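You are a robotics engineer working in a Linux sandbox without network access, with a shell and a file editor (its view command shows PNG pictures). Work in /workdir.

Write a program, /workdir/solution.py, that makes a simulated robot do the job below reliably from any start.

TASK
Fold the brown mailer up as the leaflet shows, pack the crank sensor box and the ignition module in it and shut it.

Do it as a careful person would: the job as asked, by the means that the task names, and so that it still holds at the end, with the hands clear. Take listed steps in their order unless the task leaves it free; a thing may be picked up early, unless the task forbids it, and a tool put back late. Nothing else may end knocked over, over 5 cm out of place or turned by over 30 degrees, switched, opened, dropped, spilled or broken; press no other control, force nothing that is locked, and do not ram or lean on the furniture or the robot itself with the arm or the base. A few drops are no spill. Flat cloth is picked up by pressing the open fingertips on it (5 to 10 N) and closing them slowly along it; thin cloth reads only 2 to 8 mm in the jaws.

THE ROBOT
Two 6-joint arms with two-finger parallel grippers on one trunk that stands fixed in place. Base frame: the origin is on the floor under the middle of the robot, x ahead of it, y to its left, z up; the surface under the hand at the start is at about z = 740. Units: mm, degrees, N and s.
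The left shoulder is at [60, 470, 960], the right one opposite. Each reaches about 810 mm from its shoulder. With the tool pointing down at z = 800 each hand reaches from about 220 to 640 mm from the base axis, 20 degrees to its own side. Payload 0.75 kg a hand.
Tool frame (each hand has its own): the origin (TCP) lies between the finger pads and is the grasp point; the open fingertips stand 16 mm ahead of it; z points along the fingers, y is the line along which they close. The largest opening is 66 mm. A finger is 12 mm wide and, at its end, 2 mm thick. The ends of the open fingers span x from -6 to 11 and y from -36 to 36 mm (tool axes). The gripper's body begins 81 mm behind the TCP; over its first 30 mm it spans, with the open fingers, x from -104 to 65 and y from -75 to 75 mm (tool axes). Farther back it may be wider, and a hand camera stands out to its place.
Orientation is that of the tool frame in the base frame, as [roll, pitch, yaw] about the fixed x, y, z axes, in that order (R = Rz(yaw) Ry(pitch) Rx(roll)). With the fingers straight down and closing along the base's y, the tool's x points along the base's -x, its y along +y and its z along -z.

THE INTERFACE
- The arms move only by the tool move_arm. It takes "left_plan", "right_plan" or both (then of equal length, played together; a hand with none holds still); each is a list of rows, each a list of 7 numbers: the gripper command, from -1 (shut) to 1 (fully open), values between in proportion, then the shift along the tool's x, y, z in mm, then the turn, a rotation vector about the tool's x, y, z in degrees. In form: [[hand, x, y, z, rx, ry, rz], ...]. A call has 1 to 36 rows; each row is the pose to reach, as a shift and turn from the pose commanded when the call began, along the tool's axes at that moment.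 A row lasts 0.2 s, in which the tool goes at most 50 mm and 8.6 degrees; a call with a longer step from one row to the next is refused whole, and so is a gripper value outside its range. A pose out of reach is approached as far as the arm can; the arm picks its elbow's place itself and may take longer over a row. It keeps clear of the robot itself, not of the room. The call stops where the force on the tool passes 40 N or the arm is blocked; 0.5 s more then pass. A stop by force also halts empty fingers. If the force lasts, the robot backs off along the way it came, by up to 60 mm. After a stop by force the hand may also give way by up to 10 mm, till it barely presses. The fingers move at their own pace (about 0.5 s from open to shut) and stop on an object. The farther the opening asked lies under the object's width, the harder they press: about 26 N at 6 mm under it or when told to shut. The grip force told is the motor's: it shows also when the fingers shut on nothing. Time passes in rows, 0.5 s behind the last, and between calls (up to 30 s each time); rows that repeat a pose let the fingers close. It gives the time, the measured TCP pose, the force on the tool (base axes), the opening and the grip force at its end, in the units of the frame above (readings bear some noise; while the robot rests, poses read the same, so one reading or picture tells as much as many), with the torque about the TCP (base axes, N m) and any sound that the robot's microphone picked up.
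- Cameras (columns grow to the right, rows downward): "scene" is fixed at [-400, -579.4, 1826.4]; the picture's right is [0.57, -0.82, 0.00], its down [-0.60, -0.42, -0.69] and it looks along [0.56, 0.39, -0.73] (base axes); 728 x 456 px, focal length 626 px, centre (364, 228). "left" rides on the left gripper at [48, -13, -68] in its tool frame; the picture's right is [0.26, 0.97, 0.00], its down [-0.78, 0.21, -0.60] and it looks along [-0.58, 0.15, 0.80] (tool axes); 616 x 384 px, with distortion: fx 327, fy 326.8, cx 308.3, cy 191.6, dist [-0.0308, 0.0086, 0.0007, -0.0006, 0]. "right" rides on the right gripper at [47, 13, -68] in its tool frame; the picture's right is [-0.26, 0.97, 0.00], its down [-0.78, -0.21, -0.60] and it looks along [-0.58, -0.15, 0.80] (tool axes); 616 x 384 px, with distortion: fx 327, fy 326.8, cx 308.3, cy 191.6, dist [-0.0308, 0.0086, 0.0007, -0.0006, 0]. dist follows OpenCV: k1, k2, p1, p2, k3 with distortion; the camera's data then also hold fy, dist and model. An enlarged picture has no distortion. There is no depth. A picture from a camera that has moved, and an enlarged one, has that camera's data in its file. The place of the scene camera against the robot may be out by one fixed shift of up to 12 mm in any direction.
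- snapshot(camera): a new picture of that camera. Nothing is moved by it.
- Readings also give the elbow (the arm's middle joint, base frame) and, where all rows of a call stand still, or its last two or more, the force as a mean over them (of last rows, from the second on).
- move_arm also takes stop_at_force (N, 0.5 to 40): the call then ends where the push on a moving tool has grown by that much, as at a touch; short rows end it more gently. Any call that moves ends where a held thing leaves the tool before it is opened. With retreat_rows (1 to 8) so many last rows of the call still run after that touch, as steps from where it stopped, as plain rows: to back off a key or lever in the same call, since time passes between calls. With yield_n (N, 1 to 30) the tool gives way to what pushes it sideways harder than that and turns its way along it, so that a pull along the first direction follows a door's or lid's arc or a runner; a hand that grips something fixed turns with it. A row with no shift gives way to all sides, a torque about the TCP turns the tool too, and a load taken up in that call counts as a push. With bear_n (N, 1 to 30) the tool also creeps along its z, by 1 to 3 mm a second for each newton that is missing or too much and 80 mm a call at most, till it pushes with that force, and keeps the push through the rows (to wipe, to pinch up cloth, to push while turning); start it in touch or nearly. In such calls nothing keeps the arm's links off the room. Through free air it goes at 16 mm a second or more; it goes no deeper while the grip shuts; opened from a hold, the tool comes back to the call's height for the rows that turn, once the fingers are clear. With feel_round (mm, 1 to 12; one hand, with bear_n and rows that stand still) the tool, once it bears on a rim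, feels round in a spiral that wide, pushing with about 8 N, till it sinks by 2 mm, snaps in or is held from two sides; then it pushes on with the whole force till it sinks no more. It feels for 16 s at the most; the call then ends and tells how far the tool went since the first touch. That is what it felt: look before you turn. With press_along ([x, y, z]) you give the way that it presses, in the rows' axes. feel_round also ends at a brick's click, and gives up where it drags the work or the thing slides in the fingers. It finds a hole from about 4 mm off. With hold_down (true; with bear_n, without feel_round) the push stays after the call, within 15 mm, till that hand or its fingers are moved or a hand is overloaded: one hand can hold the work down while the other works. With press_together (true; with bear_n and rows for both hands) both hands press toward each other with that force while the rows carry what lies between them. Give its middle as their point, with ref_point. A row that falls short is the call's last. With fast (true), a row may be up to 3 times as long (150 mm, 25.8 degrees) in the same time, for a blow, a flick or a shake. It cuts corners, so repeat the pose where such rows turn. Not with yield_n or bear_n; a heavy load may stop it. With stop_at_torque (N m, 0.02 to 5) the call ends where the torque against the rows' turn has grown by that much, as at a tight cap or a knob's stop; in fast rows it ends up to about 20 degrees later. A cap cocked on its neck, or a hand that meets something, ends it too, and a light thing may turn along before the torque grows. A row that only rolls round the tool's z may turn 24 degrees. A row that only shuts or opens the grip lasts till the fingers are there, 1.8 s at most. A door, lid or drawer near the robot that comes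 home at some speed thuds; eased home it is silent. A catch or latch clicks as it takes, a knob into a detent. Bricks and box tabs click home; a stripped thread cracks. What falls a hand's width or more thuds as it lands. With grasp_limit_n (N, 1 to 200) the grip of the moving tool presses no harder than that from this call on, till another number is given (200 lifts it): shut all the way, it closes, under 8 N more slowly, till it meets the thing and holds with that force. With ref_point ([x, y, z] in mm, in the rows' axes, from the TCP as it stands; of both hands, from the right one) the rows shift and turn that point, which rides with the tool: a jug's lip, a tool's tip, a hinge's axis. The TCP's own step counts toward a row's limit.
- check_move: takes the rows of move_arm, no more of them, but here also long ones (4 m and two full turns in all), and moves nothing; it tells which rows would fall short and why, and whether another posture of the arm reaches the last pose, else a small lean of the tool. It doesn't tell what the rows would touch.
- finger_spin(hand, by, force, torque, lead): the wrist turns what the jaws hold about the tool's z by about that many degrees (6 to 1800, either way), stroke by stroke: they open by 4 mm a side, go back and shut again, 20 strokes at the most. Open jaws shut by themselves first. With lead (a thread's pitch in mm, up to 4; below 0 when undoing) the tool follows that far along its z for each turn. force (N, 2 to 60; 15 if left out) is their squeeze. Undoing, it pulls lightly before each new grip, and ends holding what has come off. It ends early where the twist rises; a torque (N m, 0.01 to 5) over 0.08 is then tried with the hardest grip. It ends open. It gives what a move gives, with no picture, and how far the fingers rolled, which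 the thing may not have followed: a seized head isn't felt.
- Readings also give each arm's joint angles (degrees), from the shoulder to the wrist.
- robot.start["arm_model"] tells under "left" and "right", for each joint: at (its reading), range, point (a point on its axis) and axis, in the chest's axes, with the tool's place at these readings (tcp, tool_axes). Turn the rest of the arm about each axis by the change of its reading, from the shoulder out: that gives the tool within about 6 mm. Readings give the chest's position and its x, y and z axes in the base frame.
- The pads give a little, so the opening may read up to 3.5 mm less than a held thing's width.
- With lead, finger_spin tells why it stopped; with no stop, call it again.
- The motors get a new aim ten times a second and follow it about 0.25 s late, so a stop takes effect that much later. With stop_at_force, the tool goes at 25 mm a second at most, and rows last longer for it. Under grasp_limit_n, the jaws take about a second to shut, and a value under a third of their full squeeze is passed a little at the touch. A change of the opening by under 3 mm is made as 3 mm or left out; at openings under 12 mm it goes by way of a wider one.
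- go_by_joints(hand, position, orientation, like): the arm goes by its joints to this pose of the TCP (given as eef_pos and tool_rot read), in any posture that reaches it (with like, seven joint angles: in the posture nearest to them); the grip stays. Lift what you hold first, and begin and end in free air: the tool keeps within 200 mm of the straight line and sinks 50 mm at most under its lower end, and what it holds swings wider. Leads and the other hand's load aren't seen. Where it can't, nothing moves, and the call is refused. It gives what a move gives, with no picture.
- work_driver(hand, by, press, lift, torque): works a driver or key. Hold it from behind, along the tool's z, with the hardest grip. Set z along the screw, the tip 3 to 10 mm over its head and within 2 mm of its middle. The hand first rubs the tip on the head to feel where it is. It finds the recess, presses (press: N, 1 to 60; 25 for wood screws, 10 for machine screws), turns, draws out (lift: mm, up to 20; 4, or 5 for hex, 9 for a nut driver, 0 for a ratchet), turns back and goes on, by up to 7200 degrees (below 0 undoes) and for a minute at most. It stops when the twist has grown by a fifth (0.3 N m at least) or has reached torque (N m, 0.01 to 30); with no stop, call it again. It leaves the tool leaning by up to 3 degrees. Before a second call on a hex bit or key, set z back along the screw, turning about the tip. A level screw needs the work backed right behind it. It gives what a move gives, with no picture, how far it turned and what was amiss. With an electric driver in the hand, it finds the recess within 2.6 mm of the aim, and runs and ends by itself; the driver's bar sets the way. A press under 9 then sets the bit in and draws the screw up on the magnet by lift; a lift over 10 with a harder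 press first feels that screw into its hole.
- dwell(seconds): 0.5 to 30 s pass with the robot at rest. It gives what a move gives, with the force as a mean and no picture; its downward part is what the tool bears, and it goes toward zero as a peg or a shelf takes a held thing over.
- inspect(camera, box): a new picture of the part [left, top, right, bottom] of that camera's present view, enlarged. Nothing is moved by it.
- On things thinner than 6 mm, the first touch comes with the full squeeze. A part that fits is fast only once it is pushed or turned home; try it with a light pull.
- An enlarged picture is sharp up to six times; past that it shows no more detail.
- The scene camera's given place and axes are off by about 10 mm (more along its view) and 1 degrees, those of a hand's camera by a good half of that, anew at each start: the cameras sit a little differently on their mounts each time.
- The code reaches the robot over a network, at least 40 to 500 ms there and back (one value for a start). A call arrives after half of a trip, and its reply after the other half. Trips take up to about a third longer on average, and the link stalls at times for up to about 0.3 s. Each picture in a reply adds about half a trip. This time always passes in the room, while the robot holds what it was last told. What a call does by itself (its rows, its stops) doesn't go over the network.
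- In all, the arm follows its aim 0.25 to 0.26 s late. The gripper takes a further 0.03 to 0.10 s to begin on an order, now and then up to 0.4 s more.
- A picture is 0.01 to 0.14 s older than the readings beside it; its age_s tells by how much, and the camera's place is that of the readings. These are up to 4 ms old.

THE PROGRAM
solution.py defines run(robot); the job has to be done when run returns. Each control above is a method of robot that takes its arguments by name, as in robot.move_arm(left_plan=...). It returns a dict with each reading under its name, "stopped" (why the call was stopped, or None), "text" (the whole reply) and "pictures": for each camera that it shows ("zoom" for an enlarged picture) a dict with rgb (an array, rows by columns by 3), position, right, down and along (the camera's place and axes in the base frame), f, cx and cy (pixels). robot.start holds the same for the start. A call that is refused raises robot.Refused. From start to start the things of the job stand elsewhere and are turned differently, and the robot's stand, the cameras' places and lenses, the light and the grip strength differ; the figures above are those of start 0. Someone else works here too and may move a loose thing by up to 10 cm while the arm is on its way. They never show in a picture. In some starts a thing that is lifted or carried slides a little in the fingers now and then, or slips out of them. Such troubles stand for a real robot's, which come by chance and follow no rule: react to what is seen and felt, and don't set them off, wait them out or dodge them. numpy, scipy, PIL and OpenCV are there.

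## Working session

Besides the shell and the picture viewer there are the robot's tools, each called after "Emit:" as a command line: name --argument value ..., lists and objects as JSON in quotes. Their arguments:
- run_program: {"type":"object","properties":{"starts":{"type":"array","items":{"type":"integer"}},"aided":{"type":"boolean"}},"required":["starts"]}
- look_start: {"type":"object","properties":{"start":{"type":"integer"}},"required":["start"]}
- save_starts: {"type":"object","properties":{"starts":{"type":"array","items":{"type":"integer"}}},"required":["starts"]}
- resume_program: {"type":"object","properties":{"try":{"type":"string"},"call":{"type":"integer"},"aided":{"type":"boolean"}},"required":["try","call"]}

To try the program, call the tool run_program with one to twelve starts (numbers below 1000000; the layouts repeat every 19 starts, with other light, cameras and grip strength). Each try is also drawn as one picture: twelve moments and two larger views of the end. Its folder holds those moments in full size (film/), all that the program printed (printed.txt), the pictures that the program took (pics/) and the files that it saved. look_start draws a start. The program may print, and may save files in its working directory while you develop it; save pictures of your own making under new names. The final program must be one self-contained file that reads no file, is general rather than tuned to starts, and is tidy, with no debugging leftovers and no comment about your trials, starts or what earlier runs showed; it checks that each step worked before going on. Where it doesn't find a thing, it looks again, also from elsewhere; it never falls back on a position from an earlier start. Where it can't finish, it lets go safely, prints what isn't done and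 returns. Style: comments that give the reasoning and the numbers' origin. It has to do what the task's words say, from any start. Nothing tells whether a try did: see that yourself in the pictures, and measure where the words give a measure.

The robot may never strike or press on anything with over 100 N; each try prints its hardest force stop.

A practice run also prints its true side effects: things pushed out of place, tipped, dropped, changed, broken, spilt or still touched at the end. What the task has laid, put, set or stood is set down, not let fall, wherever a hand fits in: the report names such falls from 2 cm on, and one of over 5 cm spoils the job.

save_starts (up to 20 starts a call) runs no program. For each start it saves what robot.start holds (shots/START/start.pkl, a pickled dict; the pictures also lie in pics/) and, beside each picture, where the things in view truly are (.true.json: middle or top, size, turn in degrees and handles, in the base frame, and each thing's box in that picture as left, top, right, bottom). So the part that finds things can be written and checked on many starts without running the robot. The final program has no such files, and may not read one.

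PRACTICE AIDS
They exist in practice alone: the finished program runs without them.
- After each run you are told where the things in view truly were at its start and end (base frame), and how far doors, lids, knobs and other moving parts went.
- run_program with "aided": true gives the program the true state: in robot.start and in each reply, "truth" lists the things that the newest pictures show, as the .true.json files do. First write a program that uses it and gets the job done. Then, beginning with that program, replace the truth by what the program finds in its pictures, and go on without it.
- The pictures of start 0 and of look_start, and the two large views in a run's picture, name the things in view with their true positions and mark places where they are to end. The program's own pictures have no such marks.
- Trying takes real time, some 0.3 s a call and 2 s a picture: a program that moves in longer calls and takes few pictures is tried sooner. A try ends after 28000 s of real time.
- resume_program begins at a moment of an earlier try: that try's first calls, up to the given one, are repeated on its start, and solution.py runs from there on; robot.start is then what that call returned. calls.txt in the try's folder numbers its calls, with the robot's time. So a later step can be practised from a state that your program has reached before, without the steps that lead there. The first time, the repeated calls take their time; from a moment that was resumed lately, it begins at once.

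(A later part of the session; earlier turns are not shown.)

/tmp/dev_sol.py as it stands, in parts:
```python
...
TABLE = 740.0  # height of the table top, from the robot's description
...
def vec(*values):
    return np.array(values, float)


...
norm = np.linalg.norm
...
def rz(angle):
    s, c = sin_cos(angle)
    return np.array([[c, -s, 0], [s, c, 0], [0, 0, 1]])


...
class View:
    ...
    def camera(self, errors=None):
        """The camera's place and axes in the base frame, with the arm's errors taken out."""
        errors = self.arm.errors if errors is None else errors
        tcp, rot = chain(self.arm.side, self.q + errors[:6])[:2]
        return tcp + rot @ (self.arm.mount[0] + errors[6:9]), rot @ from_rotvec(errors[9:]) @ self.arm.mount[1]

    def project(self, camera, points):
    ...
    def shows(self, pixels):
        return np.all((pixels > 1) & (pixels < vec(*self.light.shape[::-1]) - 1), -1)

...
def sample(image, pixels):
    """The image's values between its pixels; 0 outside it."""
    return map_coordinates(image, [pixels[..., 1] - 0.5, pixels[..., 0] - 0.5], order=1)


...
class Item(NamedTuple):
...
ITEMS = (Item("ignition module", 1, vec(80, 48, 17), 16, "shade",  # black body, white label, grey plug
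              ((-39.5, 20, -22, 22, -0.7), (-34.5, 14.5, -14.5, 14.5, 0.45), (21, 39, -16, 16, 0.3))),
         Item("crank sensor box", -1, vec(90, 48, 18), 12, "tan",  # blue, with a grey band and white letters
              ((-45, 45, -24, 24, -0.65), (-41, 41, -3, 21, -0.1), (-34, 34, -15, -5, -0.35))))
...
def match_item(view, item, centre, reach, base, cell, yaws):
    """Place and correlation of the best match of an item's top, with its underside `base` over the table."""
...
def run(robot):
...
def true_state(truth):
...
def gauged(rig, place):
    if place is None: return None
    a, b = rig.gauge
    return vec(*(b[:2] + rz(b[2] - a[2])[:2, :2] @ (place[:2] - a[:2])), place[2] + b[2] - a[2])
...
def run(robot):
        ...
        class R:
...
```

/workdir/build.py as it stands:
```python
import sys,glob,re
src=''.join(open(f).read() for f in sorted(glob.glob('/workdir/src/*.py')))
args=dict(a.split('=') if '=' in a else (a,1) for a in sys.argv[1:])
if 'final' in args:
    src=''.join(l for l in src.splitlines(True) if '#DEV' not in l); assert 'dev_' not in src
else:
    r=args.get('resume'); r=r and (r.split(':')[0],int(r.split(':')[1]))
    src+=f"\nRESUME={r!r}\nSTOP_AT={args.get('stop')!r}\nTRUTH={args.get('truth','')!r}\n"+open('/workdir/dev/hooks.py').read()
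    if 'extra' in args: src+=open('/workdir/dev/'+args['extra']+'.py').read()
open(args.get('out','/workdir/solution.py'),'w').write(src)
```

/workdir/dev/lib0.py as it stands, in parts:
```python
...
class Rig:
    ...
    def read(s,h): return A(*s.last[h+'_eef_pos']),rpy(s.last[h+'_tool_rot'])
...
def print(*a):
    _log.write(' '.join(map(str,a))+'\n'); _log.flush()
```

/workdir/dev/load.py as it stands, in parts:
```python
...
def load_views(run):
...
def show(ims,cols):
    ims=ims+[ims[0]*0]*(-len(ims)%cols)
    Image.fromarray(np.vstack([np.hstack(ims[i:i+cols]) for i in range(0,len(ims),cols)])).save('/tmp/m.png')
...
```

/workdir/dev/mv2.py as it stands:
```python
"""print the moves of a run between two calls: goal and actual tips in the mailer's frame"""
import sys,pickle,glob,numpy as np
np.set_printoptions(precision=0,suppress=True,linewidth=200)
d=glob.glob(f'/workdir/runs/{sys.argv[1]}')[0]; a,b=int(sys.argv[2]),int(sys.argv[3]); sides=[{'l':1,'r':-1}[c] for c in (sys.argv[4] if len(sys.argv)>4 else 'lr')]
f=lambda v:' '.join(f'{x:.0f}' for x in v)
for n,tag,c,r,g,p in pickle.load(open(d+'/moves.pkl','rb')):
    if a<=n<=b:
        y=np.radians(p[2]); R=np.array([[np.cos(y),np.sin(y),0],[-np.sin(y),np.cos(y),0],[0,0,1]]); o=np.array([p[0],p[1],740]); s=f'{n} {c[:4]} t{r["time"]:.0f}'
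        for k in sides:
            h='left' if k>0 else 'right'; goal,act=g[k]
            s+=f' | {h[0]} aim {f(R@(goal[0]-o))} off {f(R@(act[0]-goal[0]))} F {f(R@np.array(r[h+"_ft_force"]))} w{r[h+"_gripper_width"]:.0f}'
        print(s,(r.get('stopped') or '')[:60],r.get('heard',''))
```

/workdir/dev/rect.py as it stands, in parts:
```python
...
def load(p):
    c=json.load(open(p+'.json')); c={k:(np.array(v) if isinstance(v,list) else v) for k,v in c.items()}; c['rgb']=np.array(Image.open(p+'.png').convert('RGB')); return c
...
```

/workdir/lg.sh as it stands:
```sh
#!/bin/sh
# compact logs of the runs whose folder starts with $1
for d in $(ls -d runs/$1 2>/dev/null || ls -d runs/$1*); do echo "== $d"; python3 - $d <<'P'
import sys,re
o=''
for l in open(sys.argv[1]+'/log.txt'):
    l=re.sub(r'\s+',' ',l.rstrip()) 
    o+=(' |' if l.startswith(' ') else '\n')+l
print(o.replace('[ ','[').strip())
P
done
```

```bash
cd /workdir && grep -n "def shut" -A32 dev/sol_050.py | cut -c1-220; ./lg.sh 054_start12 | tail -12 | cut -c1-400; python3 dev/mv2.py 054_start12 562 580 r
```

```text
540:def shut(G,h='right'):
541-    p,R,w=straddle(90,60); G.jump(h,p+A(-40,0,40),R); G.go(**{h:(p+UP*15,R,w)}); G.settle(h)
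542-    for seg in([(90,60),(90,75),(88,88),(80,92),(70,95)],[(60,98),(50,102),(42,108),(36,112)],[(32,112),(27,112),(22,110)]):
543-        G.go(**{h:[straddle(*s) for s in seg]},step=8,hold=1); G.st(str(seg[-1]),(h,))
544-    G.see('enter',(0,0,70),110)
545-    G.go(**{h:lidpress(21)},step=8); G.st('open',(h,)); G.go(**{h:[lidpress(f) for f in(15,10,5,0)]},step=5); G.st('down',(h,)); G.go(**{h:lidpress(-2)+(-12*UP,)}); G.wait(4); G.st('press',(h,)); print(snd(G))
546-    G.go(**{h:lidpress(10)+(Z3,)},step=5); G.go(**{h:(G.des[h][0]+UP*90,)}); G.st('off',(h,))
547-def hold_front(G,sd,F=22):
548-    h=HAND[-sd]; R=aim(0,38,0); G.jump(h,(-60,-sd*120,130),R); G.go(**{h:((-55,sd*35,100),R,40)}); hold(G,h,(-43,sd*35,60),R,40,F)
549-def leave_front(G,sd):
550-    h=HAND[-sd]; unhold(G,h,40); G.go(**{h:((-70,-sd*170,140),)})
551-def hold_front(G,sd,F=22):
552-    h=HAND[-sd]; R=aim(35*sd,42,0); G.jump(h,(-70,-sd*100,140),R); G.go(**{h:((-45,sd*80,100),R,0)}); hold(G,h,(-22,sd*90,63),R,0,F)
553-def leave_front(G,sd):
554-    h=HAND[-sd]; unhold(G,h,20); G.go(**{h:[((-55,sd*70,110),),((-80,-sd*170,140),)]})
555-
556-def need(G,ok): assert ok or type(G.r.r).__name__=='Fake'
557-def hold_front(G,sd,F=22):
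558-    h=HAND[-sd]; R=aim(30*sd,48,90*sd); G.jump(h,(-70,-sd*100,140),R); G.go(**{h:((-40,sd*80,100),R,0)}); hold(G,h,(-12,sd*91,63),R,0,F); need(G,G.tip(h)[0][2]>62)
559-def run(robot):
560-    G=resume(robot,'047_start12','packed')
561-    hold_front(G,1); tuck(G,1); retrack(G); wing(G,1); leave_front(G,1); retrack(G); hold_front(G,-1); retrack(G); wing(G,-1); leave_front(G,-1); retrack(G); G.mark('wings'); G.see('wings',(0,0,90),150)
562-    hold_top(G,1,22,0,60); shut(G); unhold(G,'left',60); G.go(left=((0,200,160),),right=((-40,-200,160),)); G.snap('scene'); G.wait(10); G.st('end'); G.see('end',(0,0,60),130)
pack ignition module (420, 757s) | [422] ignit [536.5 362.5 196. ] 0.55 err [0.1 -3.6 -0.2] z748 | [424] ignit [535. 362.5 196. ] 0.70 err [-1.4 -3.6 -0.2] z748 | [427] ignit [538.5 361.5 197. ] 0.77 err [2.1 -4.6 0.8] z748 | [435] q0.31 moved [-2.4 1. -0.7] LOW=88 ROW=83(90) | [437] ignit [417.4 33.7 178.8] 0.62 err [-1.3 -2.9 -0.5] z828 | in hand [0. 0. -6.] tip z 824 [52, 57, 59, 62, 59, 57, 52
pack crank sensor box (453, 797s) | [455] crank [531. -363.5 165. ] 0.63 err [-6.4 -0.6 -0.2] z749 | [458] crank [539.5 -363.5 165. ] 0.80 err [2.1 -1.6 -0.2] z749
BLOCKED the crank sensor box is not in the hand | [466] q0.30 ROW=83(90) | [467] crank [428. 1.4 90. ] 0.29 err [-93. 280.4 -75.2] z749 | [469] q0.31 moved [4. -0.2 0.6] err [2.5 -1.7 0.4] FW=88? | [470] crank [420.6 10.7 167. ] 0.26 err [-100.4 289.7 1.8] z749 | [472] crank [516. -281. 165.] 0.63 err [-5. -2. -0.2] z749 | [475] crank [522.5 -278.5 165. ] 0.82 err [1.5 0.5 -0.2] z749 | [484] q0.31
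fold the tuck flap (502, 860s) | [510] q0.22 err [3. -1.6 0.4] LWT=84(89) LIW=96(92) | [525] q0.25 TF=65 LWT=84(90) LIW=96(91)
fold the left wing (525, 903s) | [538] q0.26 err [2.2 -1.9 0.1] LLW=87 LWT=84(90) LIW=96(91)
fold the right wing (538, 930s) | [549] q0.31 LOW=89? LWT=84(89) LIW=96(90) RWT=84(89) RIW=96(91) | [562] q0.32 LWT=84(89) LIW=96(90) RLW=87 RWT=84(90) RIW=96(91)
shut the lid (562, 978s) | [568] q0.32 LWT=84(89) RWT=84(88) RIW=96(91) | [583] q0.26 moved [55.7 -2.5 -0.4] L=49(47) TF=63(65) LWT=84(89) RIW=96(91) | [585] q0.31 L=48 TF=63(65) LWT=84(89) RIW=96(91)
shut the lid AGAIN (588, 1036s) | [591] q0.31 LWT=84(89) RLW=82(88) RIW=96(91) | [606] q0.30 moved [4. 0.5 -0.3] L=54 TF=52(54) LWT=84(89) RLW=82(88) RIW=96(91)
shut the lid AGAIN (606, 1070s)
BLOCKED the right hand cannot reach | [613] q0.31 L=54? TF=52? LWT=84(89) LIW=96(90) RLW=81(88) RIW=96(91)
FAILED could not shut the lid
END calls 613 t 1082.5 cpu 60 FW=89 BW=91 L=54 TF=52 LFE=90 LBE=90 LLW=89 LOW=87 LWT=84 LIW=96 RFE=90 RBE=90 RLW=81 ROW=91 RWT=84 RIW=96
563 move t980 | r aim -10 -215 210 off -0 -0 -1 F -0 1 -2 w66  
564 move t986 | r aim -10 -215 210 off -1 -0 -1 F 1 -0 -2 w66  
565 go_b t989 | r aim -10 -215 210 off -1 -0 -1 F 0 0 -2 w66  
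566 go_b t990 | r aim -10 -215 210 off -1 -0 -1 F 0 -0 -2 w66  
567 go_b t991 | r aim -10 -215 210 off -1 -0 -1 F -1 -1 0 w66  
569 go_b t996 | r aim -9 -215 210 off 8 151 46 F -2 -3 -1 w66  
570 move t997 | r aim 53 0 218 off 2 -2 2 F -4 -5 -0 w58  
571 move t998 | r aim 53 0 218 off -1 -1 -2 F -3 -5 -1 w58  
572 move t999 | r aim 53 0 218 off 0 1 -4 F 4 7 1 w58  
573 move t1000 | r aim 53 0 218 off 0 2 2 F 3 5 1 w58  
574 move t1004 | r aim 11 0 164 off 3 0 6 F 4 5 3 w49  
575 move t1007 | r aim -21 0 104 off -4 7 5 F -2 -1 3 w40  
576 move t1008 | r aim -28 0 83 off 1 3 2 F 2 5 1 w40  
577 move t1009 | r aim -43 -0 86 off -0 2 4 F -4 -4 2 w66  
578 move t1012 | r aim -48 -0 58 off -7 -3 -13 F 1 0 2 w66  
579 dwel t1016 | r aim -48 -0 58 off -7 -3 -14 F -0 1 2 w66  
580 move t1018 | r aim -47 -0 73 off -2 0 -2 F -0 -1 -2 w66  
```

```bash
cd /workdir && sed -n '/def move_arm/,$p' dev/dry2.py | tail -n +16 | cut -c1-260; ls runs/054_start12 runs/054_start12/film runs/050_start12; cat mont.py
```

```text
                elif DEV['tag']: WORK.append((k,DEV['tag'],s.q[k].copy()))
            if i%(4 if s.fast else 2)==0 or i==N-1: s.check(P)
        s.t+=0.2*N+0.8; return s.rep()
    def go_by_joints(s,hand,position,orientation,like=None):
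        k=1 if hand=='left' else -1; c=solve_joints(k,vec(*position),Rotation.from_euler('xyz',orientation,degrees=True).as_matrix(),np.delete(np.array(like),2))[0]; c0=s.c[k]
        n=int(np.abs(c-c0).max()/(12 if s.fast else 5))+2; a,b=chain(k,c0)[0],chain(k,c)[0]
        for f in np.linspace(0,1,n)[1:]:
            s.put(k,c0+f*(c-c0)); s.check([k],True)
            z=chain(k,s.c[k])[0][2]
            if z<min(a[2],b[2])-40: s.warn(f'{k} jump sinks',z-min(a[2],b[2]))
        s.t+=2; return s.rep()
    def dwell(s,seconds): s.t+=seconds; return s.rep()
    def snapshot(s,camera): return dict(pictures={camera:None})
class View:
    def __init__(s,arm,pic): s.arm=arm
def sight_blank(view,*a): return F.place.copy(),1
def adjust(rig,s,t): return 1
def dev_calibrated(rig,w): pass
def dev_save(): pass
def dev_end(rig): pass
def dev_survey(*a): pass
def balance_white(arm): pass
_survey=survey
def survey(arm,hoped=()):
    if hoped:
        F.angles.update(NOM[DEV['tag']])
        if 'roll' in DEV['tag']: arm.rig.mailer.lock(arm.side)
    return _survey(arm,hoped)
def fit_mailer(view,hoped): return vec(*F.place,*F.angles.values()),.3
def find_item(view,item,*a): return F.items[item.name].copy(),.8
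def seat_in_hand(*a): return vec(0,0,0)
def dev_step(rig,task,tries): DEV['tag']=task
def dev_call(rig,c,a,r): DEV['n']+=1
_slide=slide_mailer
def slide_mailer(rig,place):
    old=F.place; j=Arm.jump
    def jj(a,p):
        if norm(p.tip-lookout(a).tip)<1: F.place=place.copy()
        j(a,p)
    Arm.jump=jj; _slide(rig,place); Arm.jump=j; F.place=place.copy()
_bear=bear_down
def bear_down(arm,*a):
    F.holder=arm.side; _bear(arm,*a); F.holder=None
def dev_note(*a):
    if a[0] in('BLOCKED','FAILED'): print(F.id,DEV['tag'],*a)
SOFTNESS=SOFTNESS*0
if __name__=='__main__':
    args=dict(a.split('=') for a in sys.argv[1:] if '=' in a); STOP_AT=args.get('stop')
    for st in [int(a) for a in sys.argv[1:] if '=' not in a] or [12]:
        F=Fake(st,'fast' in args); DEV.update(n=0,tag='',stopped=False); _run(F); print(st,'calls',DEV['n'],'t',round(F.t))
    tags={}
    for (tag,k),v in WARN.items(): tags.setdefault(tag,[]).append(f"{k} {v[0]}@{v[1]}:{v[2]}")
    for t,v in tags.items(): print(t.upper(),'|',' | '.join(v).replace("'",""))
    pickle.dump((LOW,WORK),open('/tmp/dry/low.pkl','wb'))
runs/050_start12:
calls.txt
end.pkl
end.png
enter.pkl
enter.png
film.png
log.txt
moves.pkl
printed.txt
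solution.py
state_wings.pkl
wings.pkl
wings.png

runs/054_start12:
calls.txt
film
film.png
log.txt
moves.pkl
pics
printed.txt
solution.py
states.pkl
views.pkl

runs/054_start12/film:
00_0s.png
01_32s.png
02_81s.png
03_117s.png
04_163s.png
05_258s.png
06_363s.png
07_559s.png
08_654s.png
09_766s.png
10_944s.png
11_1083s.png
import sys
from PIL import Image, ImageDraw
def mont(files,out,cols=2,scale=1.0,label=True):
    ims=[Image.open(f).convert('RGB') for f in files]
    w=int(max(i.width for i in ims)*scale); h=int(max(i.height for i in ims)*scale)
    rows=(len(ims)+cols-1)//cols
    W=Image.new('RGB',(w*cols,h*rows))
    for j,im in enumerate(ims):
        im=im.resize((int(im.width*scale),int(im.height*scale)),Image.LANCZOS)
        if label:
            d=ImageDraw.Draw(im); t=files[j].split('/')[-1][:-4]; d.rectangle([0,0,6*len(t)+4,12],fill='black'); d.text((2,0),t,fill='yellow')
        W.paste(im,(w*(j%cols),h*(j//cols)))
    W.save(out)
if __name__=='__main__':
    mont(sys.argv[3:],'/tmp/m.png',int(sys.argv[1]),float(sys.argv[2]))
```

```bash
cd /workdir && python3 - <<'P'
s=open('dev/mv2.py').read()
s=s.replace("        print(s,(r.get('stopped')","""        T={t['name'].replace('brown mailer ',''):t for t in r.get('truth',[])}
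        if len(sys.argv)>5:
            s+=' ||'+''.join(f" {''.join(w[0] for w in k.split())}={T[k]['now']:.0f}" for k in sys.argv[5].split(',') if k in T)
            for k in ('back wall','front wall'):
                if k in T: s+=f" {k[0]}w@"+f(R@(np.array(T[k]['pivot'])-o)); break
        print(s,(r.get('stopped')""")
open('dev/mv2.py','w').write(s)
P
for r in 12:562 0:565 3:598; do python3 dev/mv2.py 054_start${r%:*} $((${r#*:}+8)) $((${r#*:}+19)) r "lid,tuck flap,front wall,left lid wing,right lid wing"; done
```

```text
570 move t997 | r aim 53 0 218 off 2 -2 2 F -4 -5 -0 w58 || l=-1 tf=62 fw=90 llw=86 rlw=87 bw@52 -1 1  
571 move t998 | r aim 53 0 218 off -1 -1 -2 F -3 -5 -1 w58 || l=-1 tf=62 fw=90 llw=86 rlw=87 bw@52 -1 1  
572 move t999 | r aim 53 0 218 off 0 1 -4 F 4 7 1 w58 || l=-1 tf=62 fw=90 llw=86 rlw=87 bw@52 -1 1  
573 move t1000 | r aim 53 0 218 off 0 2 2 F 3 5 1 w58 || l=-1 tf=62 fw=90 llw=86 rlw=87 bw@52 -1 1  
574 move t1004 | r aim 11 0 164 off 3 0 6 F 4 5 3 w49 || l=18 tf=91 fw=90 llw=86 rlw=87 bw@52 -1 1  
575 move t1007 | r aim -21 0 104 off -4 7 5 F -2 -1 3 w40 || l=61 tf=65 fw=90 llw=88 rlw=88 fw@-20 -3 1  
576 move t1008 | r aim -28 0 83 off 1 3 2 F 2 5 1 w40 || l=72 tf=65 fw=90 llw=89 rlw=89 fw@-14 -6 1  
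577 move t1009 | r aim -43 -0 86 off -0 2 4 F -4 -4 2 w66 || l=66 tf=65 fw=90 llw=88 rlw=88 fw@-7 -5 1  
578 move t1012 | r aim -48 -0 58 off -7 -3 -13 F 1 0 2 w66 || l=78 tf=74 fw=90 llw=89 rlw=89 fw@-7 -5 1  
579 dwel t1016 | r aim -48 -0 58 off -7 -3 -14 F -0 1 2 w66 || l=78 tf=74 fw=90 llw=89 rlw=89 fw@-7 -5 1  
580 move t1018 | r aim -47 -0 73 off -2 0 -2 F -0 -1 -2 w66 || l=64 tf=75 fw=90 llw=88 rlw=88 fw@1 -3 1  
581 move t1019 | r aim -47 -0 163 off 2 -0 -3 F 0 -0 -2 w66 || l=47 tf=65 fw=90 llw=88 rlw=88 fw@1 -3 1  
573 move t1225 | r aim 53 0 218 off 1 -2 3 F -4 -6 -1 w58 || l=-1 tf=64 fw=90 llw=85 rlw=86 bw@57 -1 1  
574 move t1227 | r aim 53 0 218 off -0 3 2 F 0 1 1 w58 || l=-1 tf=64 fw=90 llw=85 rlw=86 bw@57 -1 1  
575 move t1228 | r aim 53 0 218 off -0 3 2 F 0 -0 2 w58 || l=-1 tf=64 fw=90 llw=85 rlw=86 bw@57 -1 1  
576 move t1230 | r aim 53 0 218 off -1 -0 -5 F 0 0 1 w58 || l=-1 tf=64 fw=90 llw=85 rlw=86 bw@57 -1 1  
577 move t1233 | r aim 11 0 164 off -1 -0 -1 F -0 -0 1 w49 || l=19 tf=95 fw=90 llw=85 rlw=86 bw@57 -1 1  
578 move t1237 | r aim -21 0 104 off -0 2 3 F -2 1 7 w39 || l=48 tf=110 fw=90 llw=88 rlw=88 bw@59 -1 1  
579 move t1238 | r aim -28 0 83 off 2 3 11 F -0 1 8 w40 || l=57 tf=106 fw=91 llw=88 rlw=88 bw@60 -1 1  
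580 move t1240 | r aim -43 -0 86 off 3 1 2 F -0 -3 4 w66 || l=65 tf=66 fw=91 llw=88 rlw=88 bw@60 -2 2  
581 move t1243 | r aim -48 -0 58 off 2 1 3 F -0 -1 20 w66 || l=86 tf=47 fw=91 llw=89 rlw=89 fw@-48 -2 1  
582 dwel t1248 | r aim -48 -0 58 off 2 1 3 F 0 -0 18 w66 || l=87 tf=42 fw=91 llw=89 rlw=89 fw@-48 -2 1  
583 move t1249 | r aim -47 -0 73 off -1 -1 -4 F -1 1 -0 w66 || l=82 tf=53 fw=91 llw=89 rlw=89 fw@-50 -3 1  
584 move t1251 | r aim -47 -0 163 off 1 -2 -6 F -1 -0 -2 w66 || l=53 tf=56 fw=91 llw=88 rlw=88 fw@-50 -3 1  
606 move t1040 | r aim 53 0 218 off 2 -2 1 F -3 -6 -2 w59 || l=-1 tf=64 llw=86 rlw=87 bw@54 -0 1  
607 move t1040 | r aim 53 0 218 off 1 -0 1 F -3 -5 -0 w59 || l=-1 tf=64 llw=86 rlw=87 bw@54 -0 1  
608 move t1042 | r aim 53 0 218 off -0 0 -2 F -1 -2 -0 w59 || l=-1 tf=64 llw=86 rlw=87 bw@54 -0 1  
609 move t1042 | r aim 53 0 218 off -1 0 -2 F 3 5 1 w59 || l=-1 tf=64 fw=90 llw=86 rlw=87 bw@54 -0 1  
610 move t1046 | r aim 11 0 164 off 3 1 7 F 2 5 1 w48 || l=17 tf=89 fw=90 llw=86 rlw=87 bw@54 -0 1  
611 move t1049 | r aim -21 0 104 off -2 5 6 F -1 -0 2 w39 || l=46 tf=110 fw=90 llw=88 rlw=88 bw@54 -0 1 stopped in row 12 (right hand): the held thing left the tool 
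612 move t1050 | r aim -21 0 104 off -3 3 6 F -2 -2 2 w39 || l=48 tf=108 fw=90 llw=88 rlw=88 bw@54 -1 1  
613 move t1051 | r aim -28 0 83 off -0 5 10 F 2 4 2 w39 || l=60 tf=106 fw=90 llw=88 rlw=88 bw@58 -1 1  
614 move t1053 | r aim -43 -0 86 off 5 2 12 F -2 -4 2 w66 || l=57 tf=72 fw=89 llw=88 rlw=88 bw@58 -2 1  
615 move t1055 | r aim -48 -0 58 off 1 3 5 F 2 2 10 w66 || l=86 tf=54 fw=91 llw=89 rlw=89 bw@58 -2 1  
616 dwel t1060 | r aim -48 -0 58 off 1 3 4 F 2 3 9 w66 || l=86 tf=53 fw=91 llw=89 rlw=89 bw@58 -2 1  
617 move t1061 | r aim -47 -0 73 off 1 2 4 F -1 -1 -1 w66 || l=75 tf=53 fw=91 llw=89 rlw=89 bw@57 -3 1  
```

```bash
cd /workdir && python3 - <<'P'
import pickle,glob,numpy as np
for d in sorted(glob.glob('runs/05[34]*')):
    try: M=pickle.load(open(d+'/moves.pkl','rb'))
    except Exception as e: print(d,e); continue
    last={}
    for n,tag,c,r,g,p in M:
        for t in r.get('truth',[]):
            k=t['name']
            if 'mailer ' in k or 'centre' not in t: continue
            v=np.array([*t['centre'],t.get('yaw',0)])
            if k in last and np.linalg.norm(v[:2]-last[k][1][:2])>15 and k!='brown mailer':
                w=r['left_gripper_width'] if 'ign' in k else r['right_gripper_width']
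                if not 42<w<52: print(d,last[k][0],n,tag,k,last[k][1].round(),v.round(),w)
            last[k]=(n,v)
P
python3 dev/mv2.py 054_start12 456 466 r
```

```text
runs/053_start0 87 88 park crank sensor box crank sensor box [ 348. -497.  761.  -80.] [ 426. -446.  749.  -54.] 22.9
runs/054_start1 557 558 shut the lid crank sensor box [415. -28. 752. 180.] [443. -27. 752. 179.] 40.2
runs/054_start1 557 558 shut the lid ignition module [411.  30. 751.  -1.] [438.  31. 751.  -2.] 66.0
runs/054_start12 457 459 pack crank sensor box crank sensor box [ 534. -365.  749.  165.] [ 518. -281.  749.  165.] 65.6
runs/054_start12 574 575 shut the lid crank sensor box [419. -30. 752. 179.] [444. -31. 752. 180.] 40.0
runs/054_start12 574 575 shut the lid ignition module [418.  31. 751. 180.] [ 440.   30.  751. -179.] 65.6
runs/054_start3 626 627 shut the lid crank sensor box [411. -32. 752. 177.] [ 396.  -26.  752. -174.] 65.9
runs/054_start3 626 627 shut the lid ignition module [407.  27. 751. 178.] [ 382.   32.  751. -174.] 65.9
456 go_b t804 | r aim -136 -335 300 off 259 -25 -181 F -3 -1 1 w66  
457 move t805 | r aim 144 -367 56 off -2 0 1 F -3 -1 1 w66  
459 move t806 | r aim 134 -362 31 off 0 0 1 F 0 0 1 w66  
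460 move t808 | r aim 134 -362 6 off 0 0 0 F 0 0 1 w66  
461 move t812 | r aim 134 -362 6 off -2 0 -2 F -0 0 0 w0  
462 move t814 | r aim 134 -362 18 off -2 0 -2 F 4 1 -2 w0  
463 move t815 | r aim 134 -362 110 off -2 1 -2 F 1 -0 -2 w0  
464 move t817 | r aim 134 -362 110 off -3 1 -2 F -1 0 -3 w66  
465 go_b t818 | r aim 134 -362 110 off -141 147 96 F 4 1 -2 w66  
```

```bash
cd /workdir && for d in runs/054*; do echo $d; grep -B1 -A6 "in hand" $d/log.txt | grep -v " q0\.\|^--\|^pack\|^fold" | sed 's/  */ /g' | cut -c1-120; done
```

```text
runs/054_start0
 [459] ignit [404. 25.4 179.2] 0.61 err [-3.6 -0.6 0.1] z829
 in hand [-1. -1. -8.] tip z 825 [50, 53, 59, 60, 61, 58, 55, 53, 51, 46]
 [472] ignit [405.5 24.4 180. ] 0.57 err [-2.1 -0.7 0.8] z751
 [475] ignit [405. 24.8 180. ] 0.68 err [-2.6 -0.2 0.8] z751
 lies -36.0 45.0 5.0 54.0
 [492] crank [402.3 -31. 0.2] 0.65 err [-2.5 3. -0. ] z826
 in hand [ -2. 1. -10.] tip z 823 [35, 39, 46, 53, 60, 65, 64, 62, 61, 57]
 [505] crank [406.6 -29.2 0. ] 0.51 err [-0.2 3.8 -0.2] z752
 [508] crank [407.4 -35.5 0. ] 0.69 err [ 0.6 -2.6 -0.2] z752
 lies -39.0 51.0 -57.0 -8.0
runs/054_start1
 [441] ignit [415.2 32.8 0.7] 0.60 err [ 2.1 -1.9 1.9] z827
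 in hand [ 0. 0. -8.] tip z 825 [48, 53, 56, 58, 60, 58, 53, 49, 46, 45]
 [453] ignit [416.1 27.6 -2. ] 0.60 err [ 3. -1.1 -0.8] z751
 [456] ignit [415.9 29.2 0. ] 0.72 err [2.8 0.5 1.2] z751
 lies -36.0 45.0 4.0 53.0
 [473] crank [411.5 -27. 179.4] 0.67 err [-3.4 2.3 -0.3] z828
 in hand [ -3. 2. -12.] tip z 825 [42, 46, 53, 58, 65, 66, 67, 64, 60, 56]
 [484] crank [417.7 -30.1 180. ] 0.61 err [-0.2 0.2 0.2] z752
 [487] crank [417.1 -34.1 0. ] 0.64 err [ -0.7 -3.7 -179.8] z752
 lies -39.0 51.0 -61.0 -12.0
runs/054_start12
 [437] ignit [417.4 33.7 178.8] 0.62 err [-1.3 -2.9 -0.5] z828
 in hand [ 0. 0. -6.] tip z 824 [52, 57, 59, 62, 59, 57, 52, 48, 45, 44]
 [450] ignit [418.3 28.5 180. ] 0.60 err [-0.4 -4.1 0.8] z751
 [453] ignit [416.4 31.7 180. ] 0.74 err [-2.3 -0.9 0.8] z751
 lies -39.0 42.0 5.0 55.0
 [486] crank [414.4 -29.7 179.7] 0.71 err [-1.6 0.7 0.5] z823 tilt 1
 in hand [ -3. 1. -12.] tip z 822 [36, 37, 43, 52, 62, 68, 70, 67, 64, 62]
 [499] crank [421.8 -29.6 180. ] 0.63 err [ 0.8 -1.2 0.8] z752
 [502] crank [422.7 -35.4 0. ] 0.65 err [ 1.7 -7. -179.2] z752
 lies -40.0 50.0 -61.0 -12.0
runs/054_start2
runs/054_start3
 [495] ignit [439.6 28. -1.6] 0.56 err [ 16.2 -1.7 179.6] z827 tilt 1
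 in hand [20. -0.4 -6. ] tip z 824 [45, 49, 54, 55, 53, 50, 47, 45, 42, 39]
 [508] ignit [419. 40.2 -2. ] 0.46 err [ 18.6 11.4 179.2] z751
 [511] ignit [420.5 26.6 358. ] 0.63 err [ 20. -2.1 179.2] z751
 lies -27.0 53.0 5.0 54.0
 [526] crank [406.9 -32. 178.7] 0.58 err [ 0.6 -0.7 0.9] z828
 in hand [ 0. 0. -10.] tip z 825 [35, 38, 44, 50, 55, 58, 58, 57, 55, 52]
 [537] crank [407.3 -27.3 177. ] 0.68 err [ 2. 1.9 -0.8] z752
 [540] crank [406.1 -28. 178. ] 0.70 err [0.9 1.3 0.2] z752
 lies -43.0 47.0 -52.0 -3.0
runs/054_start4
 [431] ignit [415.7 34. -0.3] 0.68 err [ 1.3 -4.9 0.1] z829 tilt 1
 in hand [ 1. -1. -6.] tip z 825 [57, 62, 65, 68, 68, 61, 54, 49, 47, 46]
 [443] ignit [415. 31.4 0. ] 0.52 err [ 1.6 -3.6 1.5] z751
 [446] ignit [416.1 38.1 0. ] 0.72 err [2.7 3.2 1.5] z751
 lies -36.0 45.0 8.0 57.0
 [463] crank [410.8 -28.1 -0.5] 0.62 err [-2.1 1. -0. ] z828
 in hand [ -4. 1. -12.] tip z 826 [34, 34, 37, 44, 53, 59, 61, 61, 58, 55]
 [475] crank [416.6 -15.4 0. ] 0.44 err [ 1.7 12.7 0.5] z752
 [478] crank [415.4 -34.6 0. ] 0.68 err [ 0.5 -6.5 0.5] z752
 lies -40.0 50.0 -60.0 -12.0
```

```bash
cd /workdir && cat > /tmp/t1.py <<'P'
exec(open('/workdir/dev/load.py').read())
import multiprocessing as mp
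def dev_item(*a): pass
cv2.setNumThreads(1)
def one(run):
    out=[]
    for v in load_views(run):
        if v.get('kind')!='item' or v['item']!='ignition module': continue
        w=v['make'](); rig=w.arm.rig; t=true_state(v['truth'])[2].get(v['item'])
        if not t: continue
        T=gauged(rig,vec(*t['centre'][:2],t['yaw'])); s=f"{run[4:]} {v['n']} r{v['reach']} s{v['side']}"
        for k in (0,1,1.7,2.5):
            w.pale=w.shade-k*np.clip(w.tan,0,1); item=ITEMS[0]._replace(channel='pale')
            a=match_item(w,item,T,28,v['base'],1,T[2]+np.r_[-2:3]); b=match_item(w,item,T,28,v['base'],1,T[2]+np.r_[178:183])
            s+=f" | {a[1]:.2f} {a[1]-b[1]:+.2f} {(a[0]-T)[:2]}"
        out.append(s)
    return out
with mp.Pool(2) as P: print('\n'.join(sum(P.map(one,['054_start%d'%i for i in(0,1,2,3,4,12)]),[])))
P
python3 /tmp/t1.py | sed 's/  */ /g'
```

```text
start0 56 r260 s1 | 0.72 +0.01 [0. 2.] | 0.70 +0.02 [0. 2.] | 0.69 +0.02 [0. 2.] | 0.67 +0.02 [0. 2.]
start0 59 r120 s1 | 0.73 +0.02 [1. 1.] | 0.74 +0.02 [1. 1.] | 0.73 +0.02 [1. 1.] | 0.73 +0.02 [1. 1.]
start0 74 r260 s1 | 0.62 +0.02 [-3. -2.] | 0.57 +0.02 [-3. -2.] | 0.53 +0.01 [-3. -2.] | 0.48 -0.02 [-4. -2.]
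start0 444 r260 s1 | 0.61 +0.02 [-3. -2.] | 0.56 +0.02 [-4. -2.] | 0.53 +0.02 [-4. -2.] | 0.47 -0.01 [-4. -2.]
start0 447 r120 s1 | 0.78 +0.04 [-2. -2.] | 0.79 +0.04 [-1. -2.] | 0.80 +0.04 [-1. -2.] | 0.80 +0.04 [-1. -2.]
start0 459 r20 s1 | 0.63 +0.02 [-3. 0.] | 0.59 +0.01 [-3. 0.] | 0.56 +0.01 [-3. 0.] | 0.51 +0.01 [-3. 0.]
start0 472 r75 s1 | 0.56 +0.07 [-2. -1.] | 0.62 +0.10 [-2. -1.] | 0.63 +0.10 [-2. -1.] | 0.62 +0.11 [-2. -1.]
start0 475 r75 s-1 | 0.68 +0.06 [-3. 0.] | 0.66 +0.08 [-3. 0.] | 0.64 +0.09 [-3. 1.] | 0.62 +0.09 [-3. 1.]
start1 56 r260 s1 | 0.65 +0.01 [ 0. -1.] | 0.65 +0.01 [-1. -1.] | 0.65 +0.01 [-1. -1.] | 0.64 +0.01 [-1. -1.]
start1 59 r120 s1 | 0.74 +0.04 [ 0. -4.] | 0.76 +0.05 [ 0. -4.] | 0.76 +0.05 [ 0. -4.] | 0.76 +0.05 [ 0. -4.]
start1 76 r260 s1 | 0.64 +0.05 [2. 0.] | 0.64 +0.06 [2. 0.] | 0.64 +0.06 [2. 0.] | 0.63 +0.06 [2. 0.]
start1 428 r260 s1 | 0.64 +0.06 [2. 0.] | 0.63 +0.06 [2. 0.] | 0.62 +0.07 [2. 0.] | 0.62 +0.07 [2. 0.]
start1 431 r120 s1 | 0.77 +0.02 [ 4. -1.] | 0.78 +0.02 [ 4. -1.] | 0.79 +0.02 [ 4. -1.] | 0.79 +0.03 [ 4. -1.]
start1 441 r20 s1 | 0.61 +0.01 [ 2. -2.] | 0.59 +0.02 [ 2. -2.] | 0.57 +0.02 [ 2. -2.] | 0.54 +0.02 [ 2. -2.]
start1 453 r75 s1 | 0.60 +0.16 [ 3. -1.] | 0.65 +0.18 [ 3. -1.] | 0.66 +0.19 [ 3. -1.] | 0.65 +0.19 [ 3. -1.]
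start1 456 r75 s-1 | 0.72 +0.09 [3. 0.] | 0.70 +0.11 [2. 0.] | 0.69 +0.11 [2. 0.] | 0.67 +0.13 [2. 1.]
start2 54 r260 s1 | 0.80 +0.03 [3. 1.] | 0.80 +0.03 [3. 1.] | 0.80 +0.03 [3. 1.] | 0.80 +0.03 [2. 1.]
start2 57 r120 s1 | 0.75 +0.02 [4. 0.] | 0.75 +0.02 [4. 0.] | 0.75 +0.02 [4. 0.] | 0.76 +0.02 [4. 0.]
start2 72 r260 s1 | 0.63 +0.02 [ 0. -2.] | 0.62 +0.02 [ 0. -2.] | 0.61 +0.02 [ 0. -2.] | 0.60 +0.02 [ 0. -2.]
start3 91 r260 s1 | 0.84 +0.03 [-3. -2.] | 0.85 +0.03 [-3. -2.] | 0.85 +0.03 [-3. -2.] | 0.85 +0.03 [-3. -2.]
start3 94 r120 s1 | 0.81 +0.04 [-2. -3.] | 0.81 +0.04 [-2. -3.] | 0.82 +0.04 [-2. -3.] | 0.82 +0.04 [-2. -3.]
start3 107 r260 s1 | 0.65 +0.01 [-4. -2.] | 0.63 +0.01 [-4. -2.] | 0.61 +0.02 [-4. -2.] | 0.59 +0.02 [-4. -2.]
start3 482 r260 s1 | 0.65 +0.01 [-3. -1.] | 0.63 +0.01 [-3. -1.] | 0.61 +0.01 [-3. -1.] | 0.59 +0.01 [-3. -1.]
start3 485 r120 s1 | 0.72 +0.07 [-2. -3.] | 0.74 +0.07 [-2. -3.] | 0.74 +0.07 [-2. -3.] | 0.74 +0.06 [-2. -3.]
start3 495 r20 s1 | 0.55 -0.01 [-4. -1.] | 0.50 -0.01 [-23. -1.] | 0.49 -0.01 [-23. -1.] | 0.47 -0.00 [-23. -1.]
start3 508 r75 s1 | 0.45 -0.00 [-1. 12.] | 0.49 +0.02 [-1. -2.] | 0.51 +0.04 [-1. -2.] | 0.52 +0.05 [-1. -2.]
start3 511 r75 s-1 | 0.62 -0.01 [ 1. -2.] | 0.60 +0.02 [ 1. -1.] | 0.58 +0.04 [ 1. -1.] | 0.55 +0.05 [ 1. -1.]
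start4 52 r260 s1 | 0.86 +0.05 [ 3. -4.] | 0.87 +0.05 [ 3. -4.] | 0.87 +0.06 [ 3. -4.] | 0.87 +0.06 [ 3. -4.]
start4 55 r120 s1 | 0.83 +0.01 [ 3. -3.] | 0.83 +0.01 [ 3. -3.] | 0.83 +0.01 [ 3. -3.] | 0.83 +0.02 [ 3. -3.]
start4 68 r260 s1 | 0.64 +0.06 [ 1. -3.] | 0.63 +0.06 [ 1. -3.] | 0.63 +0.06 [ 1. -3.] | 0.62 +0.07 [ 1. -3.]
start4 418 r260 s1 | 0.65 +0.06 [ 1. -3.] | 0.65 +0.07 [ 1. -3.] | 0.64 +0.07 [ 1. -3.] | 0.64 +0.07 [ 1. -3.]
start4 421 r120 s1 | 0.75 +0.01 [ 3. -4.] | 0.76 +0.01 [ 3. -4.] | 0.77 +0.02 [ 3. -4.] | 0.77 +0.02 [ 3. -4.]
start4 431 r20 s1 | 0.68 +0.02 [ 1. -5.] | 0.66 +0.02 [ 1. -5.] | 0.64 +0.02 [ 1. -5.] | 0.62 +0.02 [ 1. -5.]
start4 443 r75 s1 | 0.52 +0.13 [ 2. -4.] | 0.57 +0.16 [ 2. -4.] | 0.57 +0.17 [ 2. -4.] | 0.55 +0.16 [ 2. -4.]
start4 446 r75 s-1 | 0.73 +0.06 [3. 3.] | 0.71 +0.08 [3. 3.] | 0.69 +0.09 [3. 3.] | 0.67 +0.09 [3. 3.]
start12 52 r260 s1 | 0.72 +0.03 [ 1. -3.] | 0.71 +0.03 [ 1. -3.] | 0.71 +0.03 [ 1. -3.] | 0.70 +0.03 [ 1. -3.]
start12 55 r120 s1 | 0.81 +0.04 [ 2. -5.] | 0.81 +0.04 [ 2. -5.] | 0.82 +0.04 [ 2. -5.] | 0.81 +0.04 [ 2. -5.]
start12 69 r260 s1 | 0.56 +0.04 [ 0. -3.] | 0.53 +0.03 [ 0. -3.] | 0.50 +0.01 [ 0. -3.] | 0.47 -0.01 [ 0. -3.]
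start12 71 r260 s1 | 0.70 +0.03 [-1. -4.] | 0.69 +0.02 [-1. -4.] | 0.68 +0.02 [-1. -4.] | 0.67 +0.02 [-1. -4.]
start12 422 r260 s1 | 0.55 +0.04 [ 1. -3.] | 0.54 +0.04 [ 1. -3.] | 0.53 +0.04 [ 1. -3.] | 0.52 +0.03 [ 1. -3.]
start12 424 r260 s1 | 0.70 +0.03 [-1. -4.] | 0.70 +0.03 [-1. -4.] | 0.70 +0.03 [-1. -4.] | 0.70 +0.03 [-1. -4.]
start12 427 r120 s1 | 0.78 +0.04 [ 2. -4.] | 0.79 +0.04 [ 2. -4.] | 0.80 +0.04 [ 2. -4.] | 0.80 +0.04 [ 2. -4.]
start12 437 r20 s1 | 0.63 +0.03 [-1. -3.] | 0.58 +0.02 [-1. -3.] | 0.54 +0.02 [-1. -3.] | 0.49 +0.02 [-1. -3.]
start12 450 r75 s1 | 0.60 +0.11 [-1. -4.] | 0.67 +0.13 [-1. -4.] | 0.68 +0.13 [-1. -4.] | 0.67 +0.14 [-1. -5.]
start12 453 r75 s-1 | 0.73 +0.07 [-2. -1.] | 0.73 +0.10 [-2. -1.] | 0.72 +0.11 [-2. -1.] | 0.71 +0.12 [-2. 0.]
```

```bash
cd /workdir && cat > /tmp/t2.py <<'P'
exec(open('/workdir/dev/load.py').read())
def dev_item(*a): pass
ims=[]; D=[]
for run in ['054_start%d'%i for i in(0,1,2,3,4,12)]:
    for v in load_views(run):
        if v.get('kind')!='item' or v['item']!='ignition module': continue
        w=v['make'](); rig=w.arm.rig; t=true_state(v['truth'])[2].get(v['item'])
        if not t: continue
        T=gauged(rig,vec(*t['centre'][:2],t['yaw']))
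        p=match_item(w,ITEMS[0],T,8,v['base'],1,T[2]+np.r_[-1:2])[0]
        x,y=np.meshgrid(np.arange(-75,55,.5),np.arange(-36,36,.5))
        P=np.stack([x,y,0*x],-1)@rz(p[2]).T+vec(*p[:2],TABLE+v['base']+17); px=w.project(w.camera(),P)
        im=np.stack([sample(w.rgb[...,c],px) for c in range(3)],-1)
        D.append((run,v['n'],v['reach'],v['side'],im,w.shows(px)&(sample(np.float32(w.fingers),px)==0)))
pickle.dump(D,open('/tmp/D.pkl','wb'))
S=[d for d in D if d[2]==120]+[d for d in D if d[2]==75 and d[3]==-1]
show([np.uint8(np.clip(d[4],0,255)) for d in S],4)
P
python3 /tmp/t2.py
```

```text
(no output)
```

View /tmp/m.png

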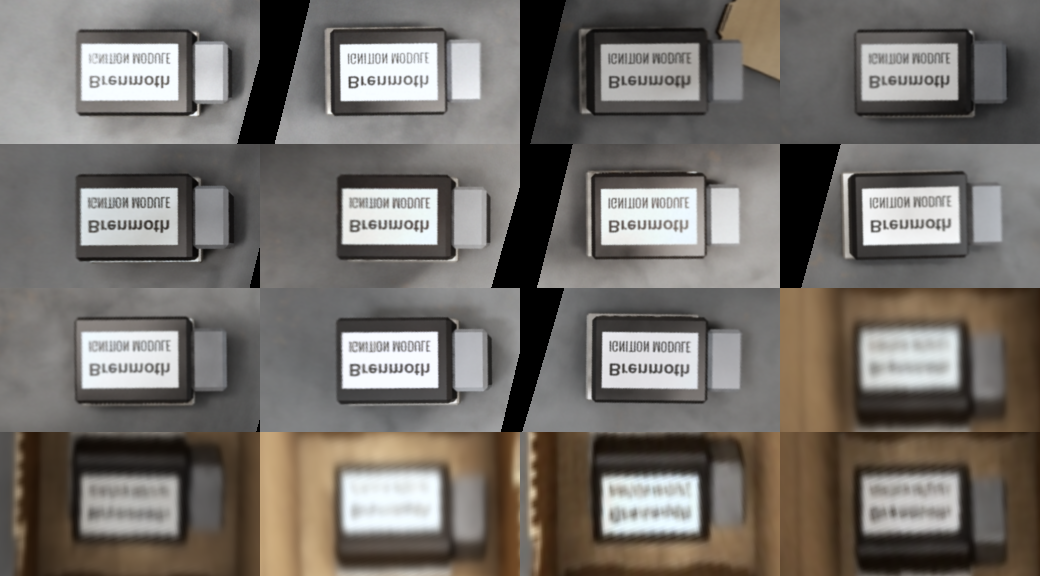

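```bash
cd /workdir && python3 - <<'P'
import pickle,numpy as np
D=pickle.load(open('/tmp/D.pkl','rb'))
x,y=np.meshgrid(np.arange(-75,55,.5),np.arange(-36,36,.5))
o={}
for run,n,reach,side,im,ok in D:
    L=im.mean(2); pale=np.log(L+10)-2*(im[...,0]-im[...,2])/(L+20)
    r=[]
    for c in (30,-50):
        a=(abs(x-c)<5)&(abs(y)<11)&ok; b=(abs(x-c)<5)&(abs(abs(y)-22)<3)&ok
        r.append(np.median(pale[a])-np.median(pale[b]) if a.any() and b.any() else np.nan)
    o.setdefault((reach,side),[]).append(f'{r[0]:.2f}/{r[1]:.2f}')
for k,v in o.items(): print(k,*v)
P
```

```text
(260, 1) 0.58/nan 0.79/-0.01 0.67/-0.03 nan/-0.04 0.57/-0.15 0.52/-0.30 0.63/-0.07 0.81/0.01 0.55/-0.05 0.57/0.01 0.65/0.00 0.46/-0.14 0.58/-0.13 0.59/-0.10 0.55/-0.05 0.83/0.02 0.67/-0.02 0.70/0.02 0.63/-0.01
(120, 1) 0.61/-0.04 0.48/-0.24 0.56/-0.09 0.39/0.01 0.68/0.00 0.46/-0.02 0.50/-0.08 0.43/-0.22 0.39/0.06 0.55/-0.07 0.46/-0.12
(20, 1) 2.35/nan 1.46/0.03 2.81/nan 1.00/0.06 1.31/nan
(75, 1) 0.69/-0.38 0.78/-0.51 0.47/-0.09 0.78/-0.59 0.64/-0.66
(75, -1) 0.98/-0.02 0.95/0.05 1.13/-0.01 0.95/0.02 0.99/0.00
```

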